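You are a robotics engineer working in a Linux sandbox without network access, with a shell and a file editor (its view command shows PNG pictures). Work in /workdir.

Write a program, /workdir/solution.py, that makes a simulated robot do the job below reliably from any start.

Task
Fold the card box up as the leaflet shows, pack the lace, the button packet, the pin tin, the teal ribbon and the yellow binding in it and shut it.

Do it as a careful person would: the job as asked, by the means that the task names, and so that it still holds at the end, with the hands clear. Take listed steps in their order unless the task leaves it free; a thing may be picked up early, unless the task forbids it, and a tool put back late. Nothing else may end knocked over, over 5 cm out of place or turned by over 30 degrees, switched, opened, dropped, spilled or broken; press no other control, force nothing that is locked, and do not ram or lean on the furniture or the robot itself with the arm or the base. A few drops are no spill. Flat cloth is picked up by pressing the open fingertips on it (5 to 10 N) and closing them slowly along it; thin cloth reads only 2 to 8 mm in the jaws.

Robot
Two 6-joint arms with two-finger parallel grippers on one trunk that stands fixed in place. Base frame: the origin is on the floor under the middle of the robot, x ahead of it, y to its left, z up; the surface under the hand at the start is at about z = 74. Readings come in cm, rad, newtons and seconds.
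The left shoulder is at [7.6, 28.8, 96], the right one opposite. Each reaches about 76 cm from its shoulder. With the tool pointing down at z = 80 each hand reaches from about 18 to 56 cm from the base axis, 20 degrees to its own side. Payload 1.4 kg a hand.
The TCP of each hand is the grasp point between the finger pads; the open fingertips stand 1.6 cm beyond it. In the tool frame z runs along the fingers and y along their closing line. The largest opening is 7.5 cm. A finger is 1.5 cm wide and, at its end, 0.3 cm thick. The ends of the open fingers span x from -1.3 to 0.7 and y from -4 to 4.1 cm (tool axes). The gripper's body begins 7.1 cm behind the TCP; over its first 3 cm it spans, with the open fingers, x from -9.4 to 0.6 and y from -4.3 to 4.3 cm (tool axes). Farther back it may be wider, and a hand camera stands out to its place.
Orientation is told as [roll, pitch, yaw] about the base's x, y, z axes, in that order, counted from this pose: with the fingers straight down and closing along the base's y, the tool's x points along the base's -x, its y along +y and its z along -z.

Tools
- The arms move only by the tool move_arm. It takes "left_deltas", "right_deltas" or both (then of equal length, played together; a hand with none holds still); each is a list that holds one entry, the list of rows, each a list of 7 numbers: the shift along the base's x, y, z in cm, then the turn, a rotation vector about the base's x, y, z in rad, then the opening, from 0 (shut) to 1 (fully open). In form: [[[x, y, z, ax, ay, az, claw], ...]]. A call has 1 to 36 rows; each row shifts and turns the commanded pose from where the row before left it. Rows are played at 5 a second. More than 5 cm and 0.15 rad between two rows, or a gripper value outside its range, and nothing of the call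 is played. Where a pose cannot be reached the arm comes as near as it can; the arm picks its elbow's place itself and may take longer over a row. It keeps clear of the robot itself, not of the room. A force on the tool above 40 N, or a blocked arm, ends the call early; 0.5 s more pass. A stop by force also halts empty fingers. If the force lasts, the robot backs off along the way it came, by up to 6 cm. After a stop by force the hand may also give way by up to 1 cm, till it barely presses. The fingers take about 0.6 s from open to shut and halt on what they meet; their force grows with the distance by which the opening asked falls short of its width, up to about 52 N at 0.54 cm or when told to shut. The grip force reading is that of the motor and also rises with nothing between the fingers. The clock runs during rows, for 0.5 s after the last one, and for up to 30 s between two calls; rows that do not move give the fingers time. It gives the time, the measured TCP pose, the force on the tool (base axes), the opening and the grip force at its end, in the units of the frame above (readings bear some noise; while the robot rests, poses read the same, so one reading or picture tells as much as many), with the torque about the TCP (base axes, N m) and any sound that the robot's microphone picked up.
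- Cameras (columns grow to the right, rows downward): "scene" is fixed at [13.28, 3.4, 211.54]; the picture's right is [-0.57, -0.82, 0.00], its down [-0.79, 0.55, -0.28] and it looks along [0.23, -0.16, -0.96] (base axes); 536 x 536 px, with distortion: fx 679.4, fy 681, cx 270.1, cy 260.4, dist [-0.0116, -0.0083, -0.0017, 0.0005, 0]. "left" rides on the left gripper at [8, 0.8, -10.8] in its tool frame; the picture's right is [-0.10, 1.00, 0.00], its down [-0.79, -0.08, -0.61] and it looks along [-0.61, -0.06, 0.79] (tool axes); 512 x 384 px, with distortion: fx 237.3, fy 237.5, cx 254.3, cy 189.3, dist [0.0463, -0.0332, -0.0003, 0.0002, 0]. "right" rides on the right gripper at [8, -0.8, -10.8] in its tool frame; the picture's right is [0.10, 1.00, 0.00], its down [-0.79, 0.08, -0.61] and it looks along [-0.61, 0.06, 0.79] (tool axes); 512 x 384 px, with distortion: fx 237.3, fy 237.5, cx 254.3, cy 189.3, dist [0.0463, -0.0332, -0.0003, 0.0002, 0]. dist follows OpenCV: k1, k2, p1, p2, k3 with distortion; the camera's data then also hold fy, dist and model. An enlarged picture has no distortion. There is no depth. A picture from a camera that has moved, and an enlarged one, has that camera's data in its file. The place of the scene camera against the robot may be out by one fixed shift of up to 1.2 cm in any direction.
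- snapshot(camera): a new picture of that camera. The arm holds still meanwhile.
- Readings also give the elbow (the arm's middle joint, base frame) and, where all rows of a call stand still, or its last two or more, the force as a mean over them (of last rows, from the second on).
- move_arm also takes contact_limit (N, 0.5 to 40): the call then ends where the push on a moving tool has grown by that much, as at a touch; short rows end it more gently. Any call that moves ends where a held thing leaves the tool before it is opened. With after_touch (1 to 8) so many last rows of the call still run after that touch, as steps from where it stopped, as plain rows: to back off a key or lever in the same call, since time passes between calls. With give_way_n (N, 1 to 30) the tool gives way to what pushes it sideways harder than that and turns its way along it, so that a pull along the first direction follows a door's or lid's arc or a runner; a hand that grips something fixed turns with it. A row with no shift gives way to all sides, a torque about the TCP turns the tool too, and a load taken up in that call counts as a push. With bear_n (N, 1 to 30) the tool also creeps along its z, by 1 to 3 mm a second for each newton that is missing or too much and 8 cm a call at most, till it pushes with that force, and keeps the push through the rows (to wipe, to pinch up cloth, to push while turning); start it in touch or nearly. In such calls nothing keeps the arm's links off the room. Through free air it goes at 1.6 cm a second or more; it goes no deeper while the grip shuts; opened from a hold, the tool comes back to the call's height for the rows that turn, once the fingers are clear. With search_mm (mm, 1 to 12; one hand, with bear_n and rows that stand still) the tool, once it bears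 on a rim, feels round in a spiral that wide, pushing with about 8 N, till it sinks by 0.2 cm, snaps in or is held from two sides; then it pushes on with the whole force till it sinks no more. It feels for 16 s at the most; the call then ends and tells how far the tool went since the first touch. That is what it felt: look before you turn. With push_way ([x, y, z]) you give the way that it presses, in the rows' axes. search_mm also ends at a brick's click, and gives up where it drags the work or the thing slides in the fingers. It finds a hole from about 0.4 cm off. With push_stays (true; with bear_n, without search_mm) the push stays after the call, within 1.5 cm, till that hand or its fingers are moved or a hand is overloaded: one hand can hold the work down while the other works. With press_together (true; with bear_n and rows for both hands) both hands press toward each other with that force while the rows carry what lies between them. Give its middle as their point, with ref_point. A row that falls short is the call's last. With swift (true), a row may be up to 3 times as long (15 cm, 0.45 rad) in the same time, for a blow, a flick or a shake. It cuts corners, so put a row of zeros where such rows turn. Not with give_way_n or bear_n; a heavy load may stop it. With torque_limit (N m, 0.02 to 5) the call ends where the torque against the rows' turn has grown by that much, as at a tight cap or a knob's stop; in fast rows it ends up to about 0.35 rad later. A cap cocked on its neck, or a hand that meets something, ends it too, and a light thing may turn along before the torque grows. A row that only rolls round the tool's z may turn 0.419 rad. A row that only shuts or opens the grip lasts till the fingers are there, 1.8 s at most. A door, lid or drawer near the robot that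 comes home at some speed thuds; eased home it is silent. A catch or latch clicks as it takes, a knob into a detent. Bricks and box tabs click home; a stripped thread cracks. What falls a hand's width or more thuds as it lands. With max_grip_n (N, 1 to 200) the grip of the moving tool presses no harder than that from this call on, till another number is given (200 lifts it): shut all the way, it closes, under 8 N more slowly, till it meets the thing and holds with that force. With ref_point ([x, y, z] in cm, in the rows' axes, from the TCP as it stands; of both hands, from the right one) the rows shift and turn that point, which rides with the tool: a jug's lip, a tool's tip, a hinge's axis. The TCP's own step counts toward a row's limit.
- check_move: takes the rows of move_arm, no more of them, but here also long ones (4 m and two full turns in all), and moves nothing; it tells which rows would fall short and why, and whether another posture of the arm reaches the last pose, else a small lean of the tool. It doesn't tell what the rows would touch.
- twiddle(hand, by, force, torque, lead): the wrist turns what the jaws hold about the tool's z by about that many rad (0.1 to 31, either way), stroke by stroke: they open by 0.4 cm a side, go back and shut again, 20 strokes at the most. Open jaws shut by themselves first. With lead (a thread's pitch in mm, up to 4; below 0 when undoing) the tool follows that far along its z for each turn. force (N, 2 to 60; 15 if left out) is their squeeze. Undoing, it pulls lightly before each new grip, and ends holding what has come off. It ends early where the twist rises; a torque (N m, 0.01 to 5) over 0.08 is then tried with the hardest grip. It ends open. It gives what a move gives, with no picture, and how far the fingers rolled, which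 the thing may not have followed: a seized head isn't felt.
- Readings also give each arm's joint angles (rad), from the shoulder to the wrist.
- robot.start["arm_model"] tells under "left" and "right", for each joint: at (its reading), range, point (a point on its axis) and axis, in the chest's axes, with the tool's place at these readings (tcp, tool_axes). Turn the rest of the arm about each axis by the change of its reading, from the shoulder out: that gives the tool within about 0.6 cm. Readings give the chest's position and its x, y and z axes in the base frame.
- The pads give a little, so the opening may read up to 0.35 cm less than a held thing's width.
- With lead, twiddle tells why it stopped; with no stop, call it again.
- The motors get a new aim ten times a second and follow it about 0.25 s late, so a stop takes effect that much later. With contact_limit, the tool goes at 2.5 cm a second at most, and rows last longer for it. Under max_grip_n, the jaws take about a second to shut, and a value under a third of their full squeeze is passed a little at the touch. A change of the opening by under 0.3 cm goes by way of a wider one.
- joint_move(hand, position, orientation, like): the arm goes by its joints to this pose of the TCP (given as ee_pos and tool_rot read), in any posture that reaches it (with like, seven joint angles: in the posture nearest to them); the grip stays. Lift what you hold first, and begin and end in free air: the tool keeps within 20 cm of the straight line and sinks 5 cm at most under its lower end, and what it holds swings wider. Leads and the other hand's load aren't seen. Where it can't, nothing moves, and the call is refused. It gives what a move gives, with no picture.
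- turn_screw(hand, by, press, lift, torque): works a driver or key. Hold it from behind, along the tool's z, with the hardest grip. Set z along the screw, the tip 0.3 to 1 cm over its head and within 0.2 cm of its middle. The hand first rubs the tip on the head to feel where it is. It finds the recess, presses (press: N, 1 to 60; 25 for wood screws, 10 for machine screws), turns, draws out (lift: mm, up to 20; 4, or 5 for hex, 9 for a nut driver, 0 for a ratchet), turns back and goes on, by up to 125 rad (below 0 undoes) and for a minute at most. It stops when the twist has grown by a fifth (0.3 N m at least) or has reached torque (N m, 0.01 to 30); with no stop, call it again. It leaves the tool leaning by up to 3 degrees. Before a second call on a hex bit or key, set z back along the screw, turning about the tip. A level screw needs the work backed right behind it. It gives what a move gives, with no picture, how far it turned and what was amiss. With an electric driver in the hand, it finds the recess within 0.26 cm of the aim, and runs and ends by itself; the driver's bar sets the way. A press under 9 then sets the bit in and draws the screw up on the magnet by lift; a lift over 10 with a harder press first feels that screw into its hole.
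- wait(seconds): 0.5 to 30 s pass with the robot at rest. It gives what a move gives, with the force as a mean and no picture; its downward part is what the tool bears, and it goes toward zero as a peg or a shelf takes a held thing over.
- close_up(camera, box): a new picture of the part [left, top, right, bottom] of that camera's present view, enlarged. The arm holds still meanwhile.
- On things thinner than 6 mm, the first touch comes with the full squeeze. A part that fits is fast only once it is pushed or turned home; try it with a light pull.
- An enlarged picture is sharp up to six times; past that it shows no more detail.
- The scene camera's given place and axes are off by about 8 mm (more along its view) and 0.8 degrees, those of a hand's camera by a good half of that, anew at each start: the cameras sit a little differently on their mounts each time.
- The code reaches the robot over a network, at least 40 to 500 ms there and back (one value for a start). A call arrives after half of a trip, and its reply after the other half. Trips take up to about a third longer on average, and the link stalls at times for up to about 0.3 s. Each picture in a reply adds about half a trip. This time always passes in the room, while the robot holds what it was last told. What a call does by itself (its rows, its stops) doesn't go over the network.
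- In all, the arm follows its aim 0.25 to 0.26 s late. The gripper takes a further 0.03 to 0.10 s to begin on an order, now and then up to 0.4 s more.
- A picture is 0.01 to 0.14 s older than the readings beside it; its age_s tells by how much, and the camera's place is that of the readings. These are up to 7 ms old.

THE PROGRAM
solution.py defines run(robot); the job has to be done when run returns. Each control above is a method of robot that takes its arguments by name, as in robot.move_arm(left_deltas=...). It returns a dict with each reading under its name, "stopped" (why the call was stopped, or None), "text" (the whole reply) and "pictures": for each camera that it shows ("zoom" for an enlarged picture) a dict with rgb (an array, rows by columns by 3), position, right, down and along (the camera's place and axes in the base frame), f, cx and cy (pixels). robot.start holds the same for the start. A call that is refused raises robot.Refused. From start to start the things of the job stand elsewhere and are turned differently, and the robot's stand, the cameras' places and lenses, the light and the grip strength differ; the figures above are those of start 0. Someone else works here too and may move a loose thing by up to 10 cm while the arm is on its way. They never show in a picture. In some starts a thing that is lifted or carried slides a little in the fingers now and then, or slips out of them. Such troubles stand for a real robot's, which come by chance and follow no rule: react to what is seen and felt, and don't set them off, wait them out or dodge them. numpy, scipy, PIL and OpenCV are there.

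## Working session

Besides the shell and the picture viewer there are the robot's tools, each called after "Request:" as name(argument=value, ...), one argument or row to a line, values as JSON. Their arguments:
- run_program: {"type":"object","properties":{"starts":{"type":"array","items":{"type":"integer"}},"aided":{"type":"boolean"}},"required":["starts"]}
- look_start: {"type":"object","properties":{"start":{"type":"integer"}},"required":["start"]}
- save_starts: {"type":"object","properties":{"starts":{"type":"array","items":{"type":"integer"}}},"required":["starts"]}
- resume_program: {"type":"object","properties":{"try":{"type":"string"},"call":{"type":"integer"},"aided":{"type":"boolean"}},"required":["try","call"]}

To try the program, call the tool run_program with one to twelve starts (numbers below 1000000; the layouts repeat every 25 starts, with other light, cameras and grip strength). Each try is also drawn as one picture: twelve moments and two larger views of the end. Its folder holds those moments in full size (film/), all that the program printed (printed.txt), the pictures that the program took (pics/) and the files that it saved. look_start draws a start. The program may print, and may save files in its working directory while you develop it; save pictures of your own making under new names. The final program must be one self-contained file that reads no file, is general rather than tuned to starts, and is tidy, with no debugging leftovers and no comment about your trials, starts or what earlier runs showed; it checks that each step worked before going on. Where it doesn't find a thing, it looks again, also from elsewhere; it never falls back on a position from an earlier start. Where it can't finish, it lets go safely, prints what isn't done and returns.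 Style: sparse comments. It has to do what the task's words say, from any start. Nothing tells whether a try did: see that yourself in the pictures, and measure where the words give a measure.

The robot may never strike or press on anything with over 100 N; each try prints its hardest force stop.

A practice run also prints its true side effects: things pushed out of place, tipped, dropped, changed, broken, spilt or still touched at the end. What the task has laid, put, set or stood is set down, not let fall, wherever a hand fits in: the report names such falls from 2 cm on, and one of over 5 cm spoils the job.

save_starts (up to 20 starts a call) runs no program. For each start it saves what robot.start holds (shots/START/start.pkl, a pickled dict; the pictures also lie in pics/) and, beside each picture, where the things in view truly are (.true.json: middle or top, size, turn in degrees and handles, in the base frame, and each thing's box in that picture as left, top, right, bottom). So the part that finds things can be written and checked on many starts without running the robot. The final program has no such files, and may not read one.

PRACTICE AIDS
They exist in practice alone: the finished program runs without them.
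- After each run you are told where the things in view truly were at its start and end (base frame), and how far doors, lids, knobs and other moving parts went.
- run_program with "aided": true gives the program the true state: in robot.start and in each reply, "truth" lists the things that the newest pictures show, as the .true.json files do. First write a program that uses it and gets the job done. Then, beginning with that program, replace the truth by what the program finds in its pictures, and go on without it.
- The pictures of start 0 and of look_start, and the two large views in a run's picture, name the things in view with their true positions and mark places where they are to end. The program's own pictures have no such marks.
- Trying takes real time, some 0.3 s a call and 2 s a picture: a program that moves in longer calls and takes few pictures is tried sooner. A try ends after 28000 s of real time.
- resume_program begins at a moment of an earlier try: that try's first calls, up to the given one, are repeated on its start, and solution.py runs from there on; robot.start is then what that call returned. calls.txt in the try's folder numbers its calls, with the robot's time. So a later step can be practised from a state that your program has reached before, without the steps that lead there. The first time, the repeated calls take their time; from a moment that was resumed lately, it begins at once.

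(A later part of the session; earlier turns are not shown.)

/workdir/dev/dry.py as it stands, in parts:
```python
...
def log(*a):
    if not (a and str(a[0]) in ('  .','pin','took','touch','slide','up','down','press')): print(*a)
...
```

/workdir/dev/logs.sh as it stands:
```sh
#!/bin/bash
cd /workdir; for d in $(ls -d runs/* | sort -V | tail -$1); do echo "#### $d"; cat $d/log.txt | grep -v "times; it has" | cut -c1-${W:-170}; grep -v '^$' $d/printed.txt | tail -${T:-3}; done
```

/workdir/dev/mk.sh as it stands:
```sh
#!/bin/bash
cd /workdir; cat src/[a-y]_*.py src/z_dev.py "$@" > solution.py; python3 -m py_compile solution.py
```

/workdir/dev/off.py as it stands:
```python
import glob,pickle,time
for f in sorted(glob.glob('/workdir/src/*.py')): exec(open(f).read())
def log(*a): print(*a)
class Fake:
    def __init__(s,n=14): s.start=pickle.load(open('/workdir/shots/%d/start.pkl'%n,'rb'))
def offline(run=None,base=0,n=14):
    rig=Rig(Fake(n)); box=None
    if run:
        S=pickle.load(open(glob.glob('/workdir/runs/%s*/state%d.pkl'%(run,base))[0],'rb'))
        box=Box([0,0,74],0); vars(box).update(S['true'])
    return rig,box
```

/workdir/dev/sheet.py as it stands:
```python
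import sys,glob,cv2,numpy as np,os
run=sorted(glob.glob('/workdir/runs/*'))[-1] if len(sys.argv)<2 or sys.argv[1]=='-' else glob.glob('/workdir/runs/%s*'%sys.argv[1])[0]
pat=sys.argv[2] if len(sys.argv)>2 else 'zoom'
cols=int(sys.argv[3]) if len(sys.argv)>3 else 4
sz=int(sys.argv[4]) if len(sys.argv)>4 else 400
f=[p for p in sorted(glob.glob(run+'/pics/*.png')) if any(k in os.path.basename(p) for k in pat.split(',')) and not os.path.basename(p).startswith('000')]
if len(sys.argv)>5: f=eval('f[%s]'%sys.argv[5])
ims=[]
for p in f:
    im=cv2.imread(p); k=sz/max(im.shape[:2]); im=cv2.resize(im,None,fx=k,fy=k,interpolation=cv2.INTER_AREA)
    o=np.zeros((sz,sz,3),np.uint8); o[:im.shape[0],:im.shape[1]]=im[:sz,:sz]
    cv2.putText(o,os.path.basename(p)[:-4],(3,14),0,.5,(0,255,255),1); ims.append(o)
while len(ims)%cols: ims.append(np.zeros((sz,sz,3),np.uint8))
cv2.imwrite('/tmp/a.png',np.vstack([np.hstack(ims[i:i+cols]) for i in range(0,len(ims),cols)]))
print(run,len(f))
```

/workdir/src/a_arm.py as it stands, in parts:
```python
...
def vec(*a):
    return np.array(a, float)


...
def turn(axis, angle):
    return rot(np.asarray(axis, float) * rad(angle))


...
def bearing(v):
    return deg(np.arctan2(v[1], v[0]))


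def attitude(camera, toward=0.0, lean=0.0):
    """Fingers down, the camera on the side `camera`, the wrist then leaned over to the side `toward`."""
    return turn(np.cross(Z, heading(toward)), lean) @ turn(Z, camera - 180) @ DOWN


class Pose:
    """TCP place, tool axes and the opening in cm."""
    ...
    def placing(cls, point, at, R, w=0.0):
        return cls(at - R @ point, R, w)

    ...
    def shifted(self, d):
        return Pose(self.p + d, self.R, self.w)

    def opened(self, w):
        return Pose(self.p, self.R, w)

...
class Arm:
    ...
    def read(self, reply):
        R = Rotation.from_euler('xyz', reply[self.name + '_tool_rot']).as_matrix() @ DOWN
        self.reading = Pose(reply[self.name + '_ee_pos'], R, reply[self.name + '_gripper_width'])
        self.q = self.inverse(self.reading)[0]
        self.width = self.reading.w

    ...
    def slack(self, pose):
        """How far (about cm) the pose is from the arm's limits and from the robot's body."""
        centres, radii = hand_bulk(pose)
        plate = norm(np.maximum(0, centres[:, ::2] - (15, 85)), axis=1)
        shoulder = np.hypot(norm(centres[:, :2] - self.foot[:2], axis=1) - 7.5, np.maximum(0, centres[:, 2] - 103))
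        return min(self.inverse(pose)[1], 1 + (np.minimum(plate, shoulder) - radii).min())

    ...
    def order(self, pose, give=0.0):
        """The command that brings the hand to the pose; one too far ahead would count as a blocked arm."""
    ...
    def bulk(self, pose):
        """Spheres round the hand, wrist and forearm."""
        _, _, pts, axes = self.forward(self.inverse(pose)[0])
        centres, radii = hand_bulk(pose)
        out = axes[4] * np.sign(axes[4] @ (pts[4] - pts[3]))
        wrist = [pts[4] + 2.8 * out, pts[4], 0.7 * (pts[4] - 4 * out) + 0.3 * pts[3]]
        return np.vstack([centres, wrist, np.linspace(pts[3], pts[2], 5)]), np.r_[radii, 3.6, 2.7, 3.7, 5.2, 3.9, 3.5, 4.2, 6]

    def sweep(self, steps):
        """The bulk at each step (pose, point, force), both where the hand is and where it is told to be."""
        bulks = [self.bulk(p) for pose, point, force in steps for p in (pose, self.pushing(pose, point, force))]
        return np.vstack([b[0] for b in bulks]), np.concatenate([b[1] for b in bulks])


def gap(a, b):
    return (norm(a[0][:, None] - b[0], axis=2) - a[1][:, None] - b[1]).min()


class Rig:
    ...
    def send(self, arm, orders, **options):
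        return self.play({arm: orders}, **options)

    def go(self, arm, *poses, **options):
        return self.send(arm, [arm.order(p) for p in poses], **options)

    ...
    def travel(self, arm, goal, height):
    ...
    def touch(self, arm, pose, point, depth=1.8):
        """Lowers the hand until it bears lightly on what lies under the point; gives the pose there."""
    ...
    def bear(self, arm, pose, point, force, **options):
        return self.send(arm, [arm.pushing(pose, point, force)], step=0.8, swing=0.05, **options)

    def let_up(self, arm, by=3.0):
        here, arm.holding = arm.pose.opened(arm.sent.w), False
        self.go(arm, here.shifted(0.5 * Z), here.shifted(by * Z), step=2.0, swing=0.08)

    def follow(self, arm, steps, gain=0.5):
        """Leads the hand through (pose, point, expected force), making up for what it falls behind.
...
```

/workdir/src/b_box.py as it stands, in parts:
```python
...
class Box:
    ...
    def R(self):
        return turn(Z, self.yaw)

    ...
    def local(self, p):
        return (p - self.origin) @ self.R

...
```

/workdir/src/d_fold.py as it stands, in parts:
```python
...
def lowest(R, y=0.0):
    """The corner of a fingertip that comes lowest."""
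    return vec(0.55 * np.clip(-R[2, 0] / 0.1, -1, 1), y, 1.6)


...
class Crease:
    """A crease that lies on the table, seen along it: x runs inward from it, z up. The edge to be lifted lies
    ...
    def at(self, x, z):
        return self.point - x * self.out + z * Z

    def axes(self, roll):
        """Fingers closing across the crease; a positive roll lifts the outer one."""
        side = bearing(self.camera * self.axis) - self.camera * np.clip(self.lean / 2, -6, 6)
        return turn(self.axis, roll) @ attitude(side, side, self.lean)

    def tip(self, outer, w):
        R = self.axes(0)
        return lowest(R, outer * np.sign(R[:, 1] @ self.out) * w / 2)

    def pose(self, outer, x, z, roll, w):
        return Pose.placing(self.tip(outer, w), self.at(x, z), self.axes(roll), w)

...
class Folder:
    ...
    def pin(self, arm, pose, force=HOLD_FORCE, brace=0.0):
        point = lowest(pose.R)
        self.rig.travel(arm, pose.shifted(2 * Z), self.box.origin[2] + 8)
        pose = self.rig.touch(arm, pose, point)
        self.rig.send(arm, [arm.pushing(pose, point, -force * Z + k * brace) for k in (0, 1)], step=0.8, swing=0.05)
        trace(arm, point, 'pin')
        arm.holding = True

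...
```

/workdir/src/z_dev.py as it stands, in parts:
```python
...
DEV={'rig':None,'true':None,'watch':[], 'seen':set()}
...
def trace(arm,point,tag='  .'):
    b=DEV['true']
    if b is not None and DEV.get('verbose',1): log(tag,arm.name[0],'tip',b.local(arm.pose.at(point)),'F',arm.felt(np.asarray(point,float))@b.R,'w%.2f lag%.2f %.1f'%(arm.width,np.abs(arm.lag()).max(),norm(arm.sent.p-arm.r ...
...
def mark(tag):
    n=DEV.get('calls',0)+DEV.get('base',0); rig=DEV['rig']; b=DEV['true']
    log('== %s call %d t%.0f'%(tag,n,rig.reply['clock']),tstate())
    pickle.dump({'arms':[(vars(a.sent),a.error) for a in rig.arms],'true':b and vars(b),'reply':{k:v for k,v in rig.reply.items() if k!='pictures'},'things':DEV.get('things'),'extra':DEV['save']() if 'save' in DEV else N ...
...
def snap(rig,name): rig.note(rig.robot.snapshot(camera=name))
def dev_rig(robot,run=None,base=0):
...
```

Request:
resume_program(
  try="060_start14",
  call=257,
  aided=true,
)

```text
start 14: the program ran to its end; ended at 568 s after 22 calls; force stops 0; side effects: trim box is still touched; picture: runs/061_start14/film.png
truly, at the start (base frame, cm): card box middle [40.1, -4.6, 74.1], turned 10.0 degrees; lace middle [35.9, 34.5, 74.9], turned 166.0 degrees; card box inside top [40.1, -4.4, 74.3], turned 10.0 degrees; button packet middle [62.3, 33.9, 74.9], turned -16.0 degrees; pin tin middle [60.5, -25.9, 74.9], turned -12.0 degrees; teal ribbon middle [42.0, -30.7, 74.9], turned 151.0 degrees; yellow binding middle [49.5, -43.3, 74.9], turned 73.0 degrees; card box left back ear middle [26.9, 3.7, 74.1], turned to 0.0 degrees (shut 90.0, open 0.0); card box left lid wing middle [26.0, 14.1, 74.1], turned to 0.0 degrees (shut 90.0, open 0.0); card box back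 wall middle [38.2, 5.8, 74.1], turned to -0.0 degrees (shut 90.0, open 0.0); card box left side middle [28.7, -6.6, 74.1], turned to 0.0 degrees (shut 90.0, open 0.0); card box lid middle [36.4, 15.7, 74.1], turned to 0.0 degrees (shut 90.0, open 0.0); card box left front ear middle [30.6, -17.2, 74.1], turned to -0.0 degrees (shut 90.0, open 0.0); card box front wall middle [42.0, -15.0, 74.1], turned to -0.0 degrees (shut 90.0, open 0.0); card box wall top middle [42.5, -17.7, 74.1], turned to -0.0 degrees (shut 90.0, open 0.0); card box lid flap middle [34.7, 25.2, 74.1], turned to 0.0 degrees (shut 90.0, open 0.0)
truly, at the end (base frame, cm): card box middle [39.7, -6.7, 74.1], turned 1.0 degrees; lace middle [35.9, 34.5, 74.9], turned 166.0 degrees; card box inside top [39.7, -6.5, 74.3], turned 1.0 degrees; button packet middle [62.3, 33.9, 74.9], turned -16.0 degrees; pin tin middle [60.5, -25.9, 74.9], turned -12.0 degrees; teal ribbon middle [42.0, -30.5, 74.9], turned 152.0 degrees; yellow binding middle [49.5, -43.3, 74.9], turned 73.0 degrees; card box back wall middle [39.5, 3.9, 74.2], turned to 0.0 degrees (shut 90.0, open 0.0); card box wall top middle [39.9, -14.6, 79.1], turned to 71.0 degrees (shut 90.0, open 0.0); card box right back ear middle [46.1, 1.7, 76.6], turned to 80.2 degrees (shut 90.0, open 0.0); card box inner wall middle [39.8, -14.0, 76.8], turned to 103.0 degrees (shut 90.0, open 0.0); card box front wall middle [39.9, -14.9, 76.6], turned to 89.3 degrees (shut 90.0, open 0.0); card box left back ear middle [33.1, 1.2, 76.5], turned to 85.0 degrees (shut 90.0, open 0.0); card box left front ear middle [33.6, -14.7, 76.5], turned to 89.6 degrees (shut 90.0, open 0.0); card box right front ear middle [46.1, -14.4, 76.6], turned to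 89.6 degrees (shut 90.0, open 0.0); card box right side middle [48.9, -6.5, 76.6], turned to 89.3 degrees (shut 90.0, open 0.0)
truly, parts that move: card box left back ear turns from 90 (shut) to 0 (open) degrees: 0 at the start, 0 to 167.3 on the way, 85 at the end; card box left lid wing turns from 90 (shut) to 0 (open) degrees: 0 at the start, 0 to 1.3 on the way, 1.2 at the end; card box back wall turns from 90 (shut) to 0 (open) degrees: -0 at the start, -1.5 to 2.6 on the way, 0 at the end; card box left side turns from 90 (shut) to 0 (open) degrees: 0 at the start, 0 to 92 on the way, 88.6 at the end; card box lid turns from 90 (shut) to 0 (open) degrees: 0 at the start, -0.3 to 0 on the way, -0.3 at the end; card box left front ear turns from 90 (shut) to 0 (open) degrees: -0 at the start, -0 to 159.2 on the way, 89.6 at the end; card box front wall turns from 90 (shut) to 0 (open) degrees: -0 at the start, -0 to 91.1 on the way, 89.3 at the end; card box wall top turns from 90 (shut) to 0 (open) degrees: -0 at the start, -0 to 98.3 on the way, 71 at the end
```

```bash
cd /workdir; W=200 dev/logs.sh 1; python3 dev/sheet.py - right 3 500
```

```text
#### runs/061_start14
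  . r tip [-0.99 -8.92  7.89] F [-0.18  0.78  0.7 ] w4.97 lag0.02 0.5 (39.1 -7.5 2) nW89? fW84 nF89 fF89 F85 T4 I3
  . r tip [-1.03 -6.3   8.16] F [ 0.07  5.51 -1.24] w5.93 lag0.08 2.4 (39.1 -7.5 2 tilt(2, 74.5)) nW89? fW84 nF101 fF96 F91 T22 I12
  . r tip [-1.04 -5.86  7.04] F [-0.32  5.59 -2.2 ] w5.93 lag0.08 2.3 (39.1 -7.5 2) nW89? fW84 nF103 fF97 F91 T38 I12
  . r tip [-1.07 -5.23  5.87] F [-0.42  4.94 -4.22] w5.97 lag0.06 1.9 (39.1 -7.5 2) nW89? fW84 nF103 fF99 F91 T63 I12
  . r tip [-1.1  -5.09  4.94] F [-0.05  4.05 -7.97] w5.95 lag0.03 1.8 (39.1 -7.5 2) nW89? fW87 nF98 fF99 F91 T77 I16
== level call 266 t554 (39.1 -7.5 2) nW89? fW87 nF98 fF99 nB85 fB80 F91 T77 I15 nw1? fw1?
  . r tip [-1.08 -5.11  3.51] F [-0.05  1.73 -7.64] w5.43 lag0.03 1.9 (39.1 -7.5 2) nW89? fW90 nF93 fF93 F91 T98 I21
  . r tip [-1.06 -4.7   2.63] F [ 0.19  0.24 -6.44] w4.24 lag0.03 1.7 (39.1 -7.5 2) nW89? fW90 nF92 fF92 F91 T98 I30
  . r tip [-1.02 -5.41  2.2 ] F [ 0.36 -0.3  -4.96] w3.33 lag0.03 1.3 (39.1 -7.5 2) nW89? fW90 nF91 fF91 F90 T98 I40
== down call 270 t558 (39.1 -7.5 2) nW89? fW90 nF91 fF90 nB85 fB80 F90 T98 I42 nw1? fw1?
NOTE ['stopped in row 3 (right hand): the held thing left the tool; the commanded pose is now the measured one']
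squeeze r tip [-0.95 -6.46  2.35] F [0. 0. 0.] w2.02 lag0.00 0.0 (39.1 -7.1 2) nW89? fW90 nF90 fF90 F89 T97 I61
squeeze r tip [-0.99 -6.92  2.37] F [ 0.42 -0.61 -2.22] w1.77 lag0.02 0.7 (39.3 -7.0 2) nW89? fW90 nF90 fF90 F89 T93 I68
squeeze r tip [-1.01 -7.22  2.45] F [ 0.36 -1.26 -2.28] w1.46 lag0.03 1.1 (39.6 -6.7 1 tilt(1, 74.2)) nW89? fW89 nF90 fF90 F89 T80 I87
squeeze r tip [-1.02 -7.87  2.38] F [ 0.14 -1.99 -1.51] w1.24 lag0.04 1.4 (39.7 -6.7 1) nW89? fW89 nF90 fF90 F89 T75 I95
down r tip [-0.47 -7.95  2.32] F [  1.95  -0.61 -10.39] w1.16 lag0.04 2.2 (39.7 -6.7 1) nW89? fW89 nF90 fF90 F89 T72 I101
== rolled call 279 t568 (39.7 -6.7 1) nW89? fW89 nF90 fF90 nB85 fB80 F89 T71 I103 nw1? fw1?
/workdir/runs/061_start14 5
```

View /tmp/a.png

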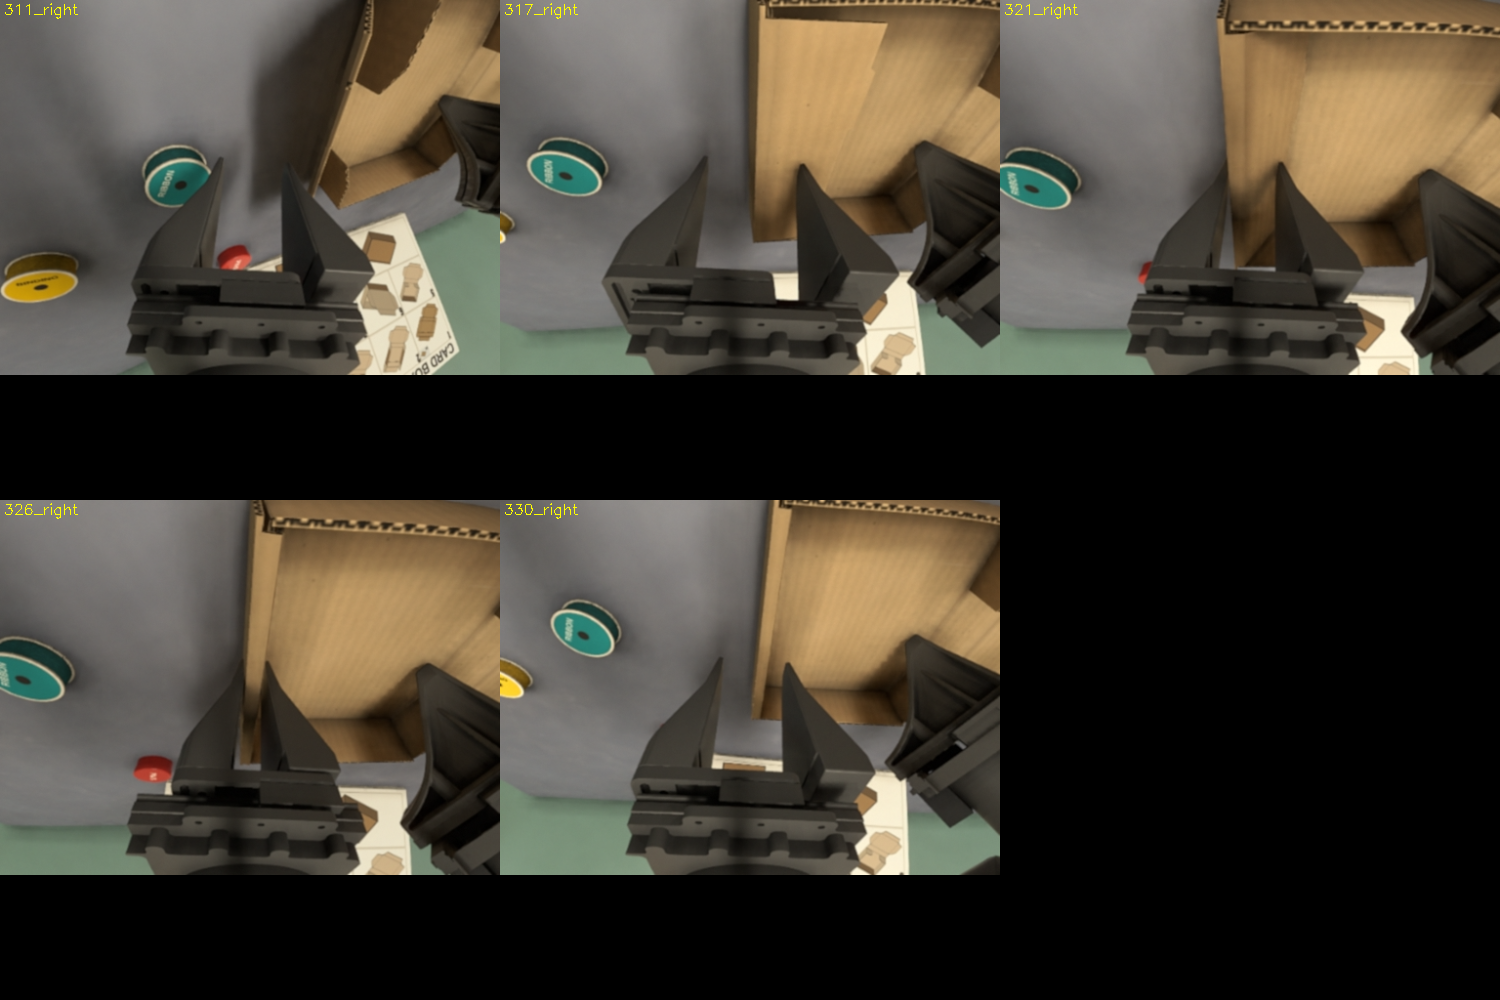

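```bash
cd /workdir; cat > dev/r1.py <<'E'
def run(robot):
  try:
    rig=dev_rig(robot,'060',257); box=DEV['true']; fo=Folder(rig,box); fo.table_edge=22
    DEV['watch']=['front','top','inner','near wall','far wall','near front ear','far front ear']
    arm=rig.right; rig.left.holding=True
    c=Crease(box,'front',1.0,1,10,10,38)
    def S(x,z,w=6,roll=-8,fx=0,fz=0): return (c.pose(-1, x, z, roll, w), c.tip(-1, w), fz * Z - fx * c.out)
    rig.travel(arm,S(-8.6,5.2,4,-25)[0],74+9); snap(rig,arm.name)
    rig.go(arm,S(-5.5,6.3,4,-25)[0],S(-2.5,7.6,4,-18)[0],S(-.3,8,5,-10)[0]); trace(arm,c.tip(-1,5))
    rig.follow(arm,[S(1.6,8,6,-8,6,-1.5),S(3,7.4,6,-8,5,-4),S(4,6.2,6,-8,3,-6),S(4.0,4.8,6,-8,1,-7),S(3.7,3.3,6,-4,0,-7)]); snap(rig,arm.name); mark('level')
    rig.follow(arm,[S(3.2,2.0,5.2,-2,0,-6),S(2.9,1.0,4.5,0,-2,-4),S(2.8,.3,4.2,0,-4,-2)]); snap(rig,arm.name); mark('down')
    rig.let_up(rig.left,7)
    rig.send(arm,[arm.order(c.pose(0,.35,.4,0,0))],hold=3,max_grip_n=200); trace(arm,c.tip(0,0),'squeeze')
    snap(rig,arm.name)
    rig.send(arm,[arm.sent.shifted(1.0*Z)],step=.4); trace(arm,vec(0,0,1.6),'up')
    rig.send(arm,[arm.sent.shifted(-2.5*Z)],step=.4); trace(arm,vec(0,0,1.6),'down')
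    rig.send(arm,[arm.pose.opened(4)],snap=True,hold=2); rig.let_up(arm,6); snap(rig,arm.name); mark('rolled')
    for along in (4,-4):
        c=Crease(box,'front',along,1,0,10); pose=Pose.placing(vec(0,0,1.6),c.at(.35,5.0),turn(Z,90)@c.axes(0))
        if arm.slack(pose)<1: pose=Pose.placing(vec(0,0,1.6),c.at(.35,5.0),turn(Z,-90)@c.axes(0))
        rig.travel(arm,pose.shifted(2*Z),82); t=rig.touch(arm,pose,vec(0,0,1.6)); trace(arm,vec(0,0,1.6),'top'); rig.bear(arm,t,vec(0,0,1.6),-20*Z); trace(arm,vec(0,0,1.6),'press'); rig.let_up(arm,3)
    snap(rig,arm.name); mark('pressed')
  except Trouble as e: log(e)
E
dev/mk.sh dev/r1.py; python3 dev/dry.py | cut -c1-150 | tail -2
```

```text
== pressed call 292 t49 (39.1 -7.5 2) nW89? fW86? nF86? fF83? nB85? fB80? F44? T1? I1? nw1? fw1?
cpu 0 sim 49 calls 35
```

Request:
resume_program(
  try="060_start14",
  call=257,
  aided=true,
)

```text
start 14: the program ran to its end; ended at 596 s after 37 calls; force stops 0; side effects: trim box front is still touched; trim box inner is still touched; picture: runs/062_start14/film.png
truly, at the start (base frame, cm): card box middle [40.1, -4.6, 74.1], turned 10.0 degrees; lace middle [35.9, 34.5, 74.9], turned 166.0 degrees; card box inside top [40.1, -4.4, 74.3], turned 10.0 degrees; button packet middle [62.3, 33.9, 74.9], turned -16.0 degrees; pin tin middle [60.5, -25.9, 74.9], turned -12.0 degrees; teal ribbon middle [42.0, -30.7, 74.9], turned 151.0 degrees; yellow binding middle [49.5, -43.3, 74.9], turned 73.0 degrees; card box left back ear middle [26.9, 3.7, 74.1], turned to 0.0 degrees (shut 90.0, open 0.0); card box left lid wing middle [26.0, 14.1, 74.1], turned to 0.0 degrees (shut 90.0, open 0.0); card box back wall middle [38.2, 5.8, 74.1], turned to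 -0.0 degrees (shut 90.0, open 0.0); card box left side middle [28.7, -6.6, 74.1], turned to 0.0 degrees (shut 90.0, open 0.0); card box lid middle [36.4, 15.7, 74.1], turned to 0.0 degrees (shut 90.0, open 0.0); card box left front ear middle [30.6, -17.2, 74.1], turned to -0.0 degrees (shut 90.0, open 0.0); card box front wall middle [42.0, -15.0, 74.1], turned to -0.0 degrees (shut 90.0, open 0.0); card box wall top middle [42.5, -17.7, 74.1], turned to -0.0 degrees (shut 90.0, open 0.0); card box lid flap middle [34.7, 25.2, 74.1], turned to 0.0 degrees (shut 90.0, open 0.0)
truly, at the end (base frame, cm): card box middle [49.3, -3.9, 76.0], turned -18.0 degrees; lace middle [35.9, 34.5, 74.9], turned 166.0 degrees; card box inside top [49.3, -3.7, 76.1], turned -18.0 degrees; button packet middle [62.3, 33.9, 74.9], turned -16.0 degrees; pin tin middle [60.5, -25.9, 74.9], turned -12.0 degrees; teal ribbon middle [42.0, -30.5, 74.9], turned 152.0 degrees; yellow binding middle [49.5, -43.3, 74.9], turned 73.0 degrees; card box front wall middle [46.9, -11.5, 78.8], turned to 90.0 degrees (shut 90.0, open 0.0); card box inner wall middle [47.1, -10.9, 79.0], turned to 110.4 degrees (shut 90.0, open 0.0); card box wall top middle [47.1, -11.1, 81.3], turned to 69.8 degrees (shut 90.0, open 0.0); card box left side middle [40.6, -1.0, 78.7], turned to 88.4 degrees (shut 90.0, open 0.0); card box left front ear middle [41.0, -9.3, 79.0], turned to 89.6 degrees (shut 90.0, open 0.0); card box right front ear middle [53.0, -13.1, 78.7], turned to 89.6 degrees (shut 90.0, open 0.0); card box left back ear middle [45.4, 5.3, 78.3], turned to 97.4 degrees (shut 90.0, open 0.0); card box right side middle [58.2, -6.5, 78.1], turned to 88.4 degrees (shut 90.0, open 0.0); card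 box back wall middle [52.4, 6.2, 75.4], turned to -0.2 degrees (shut 90.0, open 0.0)
truly, parts that move: card box left back ear turns from 90 (shut) to 0 (open) degrees: 0 at the start, 0 to 170.6 on the way, 97.4 at the end; card box left lid wing turns from 90 (shut) to 0 (open) degrees: 0 at the start, 0 to 0 on the way, 0 at the end; card box back wall turns from 90 (shut) to 0 (open) degrees: -0 at the start, -1.4 to 9.2 on the way, -0.2 at the end; card box left side turns from 90 (shut) to 0 (open) degrees: 0 at the start, 0 to 90 on the way, 88.4 at the end; card box lid turns from 90 (shut) to 0 (open) degrees: 0 at the start, -0.4 to 0 on the way, -0.4 at the end; card box left front ear turns from 90 (shut) to 0 (open) degrees: -0 at the start, -0 to 103.5 on the way, 89.6 at the end; card box front wall turns from 90 (shut) to 0 (open) degrees: -0 at the start, -0 to 91.1 on the way, 90 at the end; card box wall top turns from 90 (shut) to 0 (open) degrees: -0 at the start, -0 to 97.7 on the way, 69.8 at the end
```

```bash
cd /workdir; W=200 dev/logs.sh 1; python3 dev/sheet.py - right 3 500
```

```text
#### runs/062_start14
  . r tip [-0.94 -8.95  7.88] F [-0.25  0.83  0.75] w4.97 lag0.02 0.5 (39.1 -7.5 2) nW89? fW84 nF89 fF89 F85 T4 I3
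  . r tip [-1.03 -6.3   8.16] F [ 0.06  5.51 -1.24] w5.93 lag0.08 2.4 (39.1 -7.5 2 tilt(2, 74.5)) nW89? fW84 nF101 fF96 F91 T22 I12
  . r tip [-1.05 -5.88  7.05] F [-0.3   5.67 -2.3 ] w5.98 lag0.09 2.4 (39.1 -7.5 2) nW89? fW84 nF103 fF97 F91 T38 I12
  . r tip [-1.09 -5.21  5.9 ] F [-0.37  5.   -4.42] w5.98 lag0.06 1.9 (39.1 -7.5 2) nW87 fW84 nF104 fF99 F91 T63 I12
  . r tip [-1.09 -5.09  5.21] F [ 0.28  4.9  -9.19] w5.95 lag0.04 2.0 (39.1 -7.5 2) nW87 fW86 nF101 fF99 F91 T71 I17
  . r tip [-1.1  -4.67  3.35] F [-0.07  2.97 -7.4 ] w5.99 lag0.03 1.7 (39.1 -7.5 2) nW89 fW89 nF93 fF93 F91 T91 I30
== level call 267 t554 (39.1 -7.5 2) nW90 fW90 nF90 fF90 nB85 fB80 F90 T92 I28 nw1? fw1?
  . r tip [-1.09 -4.64  1.87] F [-0.16 -0.91 -4.02] w5.21 lag0.04 1.7 (39.1 -7.5 2) nW90 fW90 nF90 fF90 F90 T97 I37
  . r tip [-1.21 -5.43  1.16] F [ 0.22 -2.07 -3.61] w4.53 lag0.05 1.9 (39.1 -7.5 2) nW90 fW90 nF90 fF90 F90 T98 I50
  . r tip [-1.17 -6.03  0.75] F [ 0.51 -2.63 -4.25] w4.26 lag0.06 2.1 (39.1 -7.5 2) nW90 fW90 nF90 fF90 F90 T97 I60
== down call 271 t558 (39.1 -7.5 2) nW90 fW90 nF90 fF90 nB85 fB80 F90 T97 I60 nw1? fw1?
squeeze r tip [-1.44 -7.92  0.5 ] F [ 0.12 -0.16  0.14] w0.86 lag0.01 0.1 (40.0 -7.4 -2 tilt(1, 74.3)) nW88 fW88 nF90 fF90 F90 T71 I109
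up r tip [-0.92 -7.91  1.11] F [-0.15 -0.25  3.04] w0.86 lag0.02 0.6 (39.8 -7.6 -2 tilt(1, 74.6)) nW88 fW88 nF90 fF90 F90 T71 I109
down r tip [-1.01 -7.89  0.45] F [ 1.58  1.08 -8.95] w0.86 lag0.05 1.3 (40.2 -7.5 -2) nW88 fW88 nF90 fF90 F90 T71 I109
== rolled call 279 t570 (39.9 -9.3 -2 tilt(5, 78.8)) nW88 fW88? nF89 fF89 nB85 fB74 F85 T60 I75 B-1 nw1? fw1?
top r tip [-1.25 -6.75  7.67] F [-2.78  8.11 -5.3 ] w1.21 lag0.24 8.6 (38.1 -11.4 68 tilt(21, 79.1)) nW89 fW88 nF90 fF90 F90 T69 I111
press r tip [-1.3  -7.06  5.9 ] F [-1.66  5.84 -8.51] w0.98 lag0.18 8.4 (38.4 -11.4 68 tilt(17, 78.0)) nW89 fW88 nF90 fF90 F91 T69 I111
top r tip [-0.73 -8.07  3.6 ] F [ 3.36 -0.2  -0.49] w0.83 lag0.06 2.3 (49.1 -3.5 -19 tilt(12, 77.1)) nW88 fW88 nF90 fF90 F90 T70 I110
press r tip [-1.08 -8.2   0.47] F [-0.2  -1.14 -9.41] w0.85 lag0.05 3.4 (49.5 -3.5 -17 tilt(2, 74.4)) nW88 fW88 nF90 fF90 F90 T71 I109
== pressed call 294 t596 (49.3 -3.9 -18 tilt(3, 76.0)) nW88 fW88 nF90 fF90 nB97 fB63 F90 T70 I110 nw1? fw1?
/workdir/runs/062_start14 6
```

```bash
cd /workdir; python3 - <<'E'
s=open('dev/r1.py').read()
i=s.index("    rig.let_up(rig.left,7)")
s=s[:i]+'''    rig.let_up(rig.left,7)
    rig.go(arm,c.pose(0,.35,.9,0,0),hold=3,max_grip_n=200); trace(arm,c.tip(0,0),'squeeze')
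    rig.send(arm,[arm.sent.opened(1.0)],hold=3); trace(arm,c.tip(0,0),'1.0'); snap(rig,arm.name)
    rig.send(arm,[arm.sent.shifted(-1.5*Z)],step=.4); trace(arm,vec(0,0,1.6),'down'); mark('eased')
    left=rig.left; best=None
    for u in (-7,-6,-5,5,6,7):
      for m,(pose,pt,f) in [(0,(Pose.placing(lowest(R),box.at(u,-7.7,5.1),R),lowest(R),-20*Z)) for R in [attitude(c_,t_,l_) for c_ in range(0,360,30) for t_ in range(0,360,45) for l_ in (15,30)]]:
        if left.slack(pose)>1:
            g=min(3,gap(left.sweep([(pose,pt,f)]),arm.bulk(arm.pose)))+pose.R[2,2]*-5
            if best is None or g>best[0]: best=g,pose
    log(best[0],box.local(best[1].p),best[1].R[:,2]); arm.holding=True
    fo.pin(left,best[1],20); mark('pressed'); snap(rig,arm.name); rig.let_up(left,5)
    rig.send(arm,[arm.sent.opened(2.0)],snap=True,hold=2); trace(arm,Z,'open'); snap(rig,arm.name); mark('opened')
  except Trouble as e: log(e)
'''
open('dev/r1.py','w').write(s)
E
dev/mk.sh dev/r1.py; python3 dev/dry.py | cut -c1-150 | tail -5
```

```text
1.0 r tip [-0.99 -7.8   1.03] F [-0. -0.  0.] w1.00 lag0.00 0.0 (39.1 -7.5 2) nW89? fW86? nF86? fF83? F44? T1? I1?
== eased call 272 t19 (39.1 -7.5 2) nW89? fW86? nF86? fF83? nB85? fB80? F44? T1? I1? nw1? fw1?
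4.534140416391695 [-7.8  -7.67  6.49] [ 0.5  -0.   -0.87]
the left hand cannot get where it is needed
cpu 1 sim 19 calls 15
```

Request:
resume_program(
  try="060_start14",
  call=257,
  aided=true,
)

```text
start 14: the program ran to its end; ended at 572 s after 22 calls; force stops 0; side effects: trim box front is still touched; trim box inner is still touched; picture: runs/063_start14/film.png
truly, at the start (base frame, cm): card box middle [40.1, -4.6, 74.1], turned 10.0 degrees; lace middle [35.9, 34.5, 74.9], turned 166.0 degrees; card box inside top [40.1, -4.4, 74.3], turned 10.0 degrees; button packet middle [62.3, 33.9, 74.9], turned -16.0 degrees; pin tin middle [60.5, -25.9, 74.9], turned -12.0 degrees; teal ribbon middle [42.0, -30.7, 74.9], turned 151.0 degrees; yellow binding middle [49.5, -43.3, 74.9], turned 73.0 degrees; card box left back ear middle [26.9, 3.7, 74.1], turned to 0.0 degrees (shut 90.0, open 0.0); card box left lid wing middle [26.0, 14.1, 74.1], turned to 0.0 degrees (shut 90.0, open 0.0); card box back wall middle [38.2, 5.8, 74.1], turned to -0.0 degrees (shut 90.0, open 0.0); card box left side middle [28.7, -6.6, 74.1], turned to 0.0 degrees (shut 90.0, open 0.0); card box lid middle [36.4, 15.7, 74.1], turned to 0.0 degrees (shut 90.0, open 0.0); card box left front ear middle [30.6, -17.2, 74.1], turned to -0.0 degrees (shut 90.0, open 0.0); card box front wall middle [42.0, -15.0, 74.1], turned to -0.0 degrees (shut 90.0, open 0.0); card box wall top middle [42.5, -17.7, 74.1], turned to -0.0 degrees (shut 90.0, open 0.0); card box lid flap middle [34.7, 25.2, 74.1], turned to 0.0 degrees (shut 90.0, open 0.0)
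truly, at the end (base frame, cm): card box middle [39.9, -7.7, 74.1], turned -2.0 degrees; lace middle [35.9, 34.5, 74.9], turned 166.0 degrees; card box inside top [39.9, -7.5, 74.3], turned -2.0 degrees; button packet middle [62.3, 33.9, 74.9], turned -16.0 degrees; pin tin middle [60.5, -25.9, 74.9], turned -12.0 degrees; teal ribbon middle [42.0, -30.5, 74.9], turned 152.0 degrees; yellow binding middle [49.5, -43.3, 74.9], turned 73.0 degrees; card box front wall middle [39.6, -15.9, 76.6], turned to 89.8 degrees (shut 90.0, open 0.0); card box inner wall middle [39.6, -15.2, 76.8], turned to 108.7 degrees (shut 90.0, open 0.0); card box wall top middle [39.6, -15.6, 79.1], turned to 69.6 degrees (shut 90.0, open 0.0); card box left front ear middle [33.3, -15.3, 76.6], turned to 89.6 degrees (shut 90.0, open 0.0); card box right front ear middle [45.9, -15.8, 76.6], turned to 89.6 degrees (shut 90.0, open 0.0); card box left side middle [30.7, -7.4, 76.6], turned to 88.4 degrees (shut 90.0, open 0.0); card box right side middle [49.1, -8.1, 76.6], turned to 88.4 degrees (shut 90.0, open 0.0); card box left back ear middle [33.6, 0.6, 76.6], turned to 84.8 degrees (shut 90.0, open 0.0); card box right back ear middle [46.8, 0.6, 76.6], turned to 73.8 degrees (shut 90.0, open 0.0)
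truly, parts that move: card box left back ear turns from 90 (shut) to 0 (open) degrees: 0 at the start, 0 to 85 on the way, 84.8 at the end; card box left lid wing turns from 90 (shut) to 0 (open) degrees: 0 at the start, 0 to 0 on the way, 0 at the end; card box back wall turns from 90 (shut) to 0 (open) degrees: -0 at the start, -0.1 to 2.5 on the way, 0 at the end; card box left side turns from 90 (shut) to 0 (open) degrees: 0 at the start, 0 to 90 on the way, 88.4 at the end; card box lid turns from 90 (shut) to 0 (open) degrees: 0 at the start, -0.3 to 0 on the way, -0.2 at the end; card box left front ear turns from 90 (shut) to 0 (open) degrees: -0 at the start, -0 to 104.5 on the way, 89.6 at the end; card box front wall turns from 90 (shut) to 0 (open) degrees: -0 at the start, -0 to 91.2 on the way, 89.8 at the end; card box wall top turns from 90 (shut) to 0 (open) degrees: -0 at the start, -0 to 97.4 on the way, 69.6 at the end
```

```bash
cd /workdir; W=200 dev/logs.sh 1 | tail -n +12; python3 dev/sheet.py - right 3 500
```

```text
== down call 271 t558 (39.1 -7.5 2) nW90 fW90 nF90 fF90 nB85 fB80 F89 T97 I61 nw1? fw1?
squeeze r tip [-1.48 -7.84  0.76] F [0.11 0.2  1.31] w0.85 lag0.01 0.5 (39.8 -7.8 -2 tilt(1, 74.4)) nW88 fW88 nF90 fF90 F90 T70 I110
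1.0 r tip [-1.47 -7.91  0.76] F [0.11 0.15 1.33] w0.89 lag0.01 0.5 (39.8 -7.7 -2) nW88 fW88 nF90 fF90 F90 T71 I109
down r tip [-0.93 -7.82  0.77] F [ 1.59  1.09 -8.05] w1.03 lag0.05 1.2 (39.9 -7.7 -2) nW88 fW88 nF90 fF90 F90 T70 I109
== eased call 276 t566 (39.9 -7.7 -2) nW88 fW88 nF90 fF90 nB85 fB74 F90 T70 I109 nw1? fw1?
4.502491600595901 [-7.29 -7.32  6.72] [-0.   -0.5  -0.87]
NOTE ['left hand out of reach, approached as far as the arm can: row 14 (row 14: the arm would meet the other arm; short by 0.9 cm and 0.105 rad)']
NOTE ['left hand out of reach, approached as far as the arm can: row 2 (row 2: the arm would meet the other arm; short by 0.9 cm and 0.122 rad)']
NOTE ['left hand out of reach, approached as far as the arm can: row 2 (row 2: the arm would meet the other arm; short by 1.1 cm and 0.122 rad)']
the left hand cannot get where it is needed
/workdir/runs/063_start14 4
```

```bash
cd /workdir; cat > /tmp/t.py <<'E'
exec(open('/workdir/dev/off.py').read())
rig,box=offline('063',276); fo=Folder(rig,box); box.yaw=0
for xy in ((39,-7.5),(36,-10),(38,-3)):
  box.origin[:2]=xy; res=[]
  left,arm=rig.left,rig.right
  H=[]
  for u in (-7,-5,5,7):
    spot=box.at(u,-7.7,5.1); home=bearing(left.foot-spot)
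    for cam,(t,l) in itertools.product((-70,-35,0,35,70),[(0,0),*itertools.product((-90,-45,0,45,90),(14,28))]):
        R=attitude(home+cam,home+t,l); pose=Pose.placing(lowest(R),spot,R)
        if left.slack(pose)>1: H.append(((u,cam,t,l),left.sweep([(pose,lowest(R),-20*Z)])))
  for along,cam,lean in itertools.product((-6,-3,0,3,6),(-1,1),(-20,-10,0,10,20,30)):
    c=Crease(box,'front',along,cam,lean,10); pose=c.pose(0,.35,.5,0,1)
    if arm.slack(pose)>1:
        b=arm.bulk(pose); g,h=max((gap(b,x),k) for k,x in H); res.append((round(g,1),box.local(pose.p)[0].round(1),cam,lean,h))
  print(xy); [print(r) for r in sorted(res)[::-1][:8]]
E
python3 /tmp/t.py | sed 's/np.float64//g'
```

```text
(39, -7.5)
((3.9), (6.0), 1, 0, (-7, -70, 45, 28))
((3.1), (6.3), 1, 10, (-7, -70, 45, 28))
((3.1), (2.7), 1, -10, (-7, -70, 45, 28))
((2.6), (5.7), 1, -10, (-7, -70, 45, 28))
((2.2), (0.0), 1, -20, (-7, -70, 45, 28))
((2.1), (3.0), 1, -20, (-7, -70, 45, 28))
((1.7), (6.0), 1, 20, (-7, -35, 45, 28))
((1.4), (3.0), 1, 0, (-7, -70, 45, 28))
(36, -10)
((5.1), (5.7), 1, -10, (-7, -70, 45, 28))
((4.7), (6.0), 1, -20, (-7, -70, 45, 28))
((4.5), (3.0), 1, -20, (-7, -70, 45, 28))
((4.4), (6.0), 1, 0, (-7, -70, 45, 28))
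((3.4), (2.7), 1, -10, (-7, -70, 45, 28))
((3.2), (0.0), 1, -20, (-7, -70, 45, 28))
((3.1), (6.3), 1, 10, (-7, -70, 45, 28))
((1.7), (6.0), 1, 20, (-7, -35, 45, 28))
(38, -3)
((4.3), (6.0), 1, 0, (-7, -70, 45, 28))
((3.3), (2.7), 1, -10, (-7, -70, 45, 28))
((3.3), (-6.3), 1, 30, (5, 0, -45, 28))
((3.1), (6.3), 1, 10, (-7, -70, 45, 28))
((3.1), (5.7), 1, -10, (-7, -70, 45, 28))
((3.1), (0.0), 1, -20, (-7, -70, 45, 28))
((1.8), (3.0), 1, 0, (-7, -70, 90, 28))
((1.7), (6.0), 1, 20, (-7, -35, 45, 28))
```

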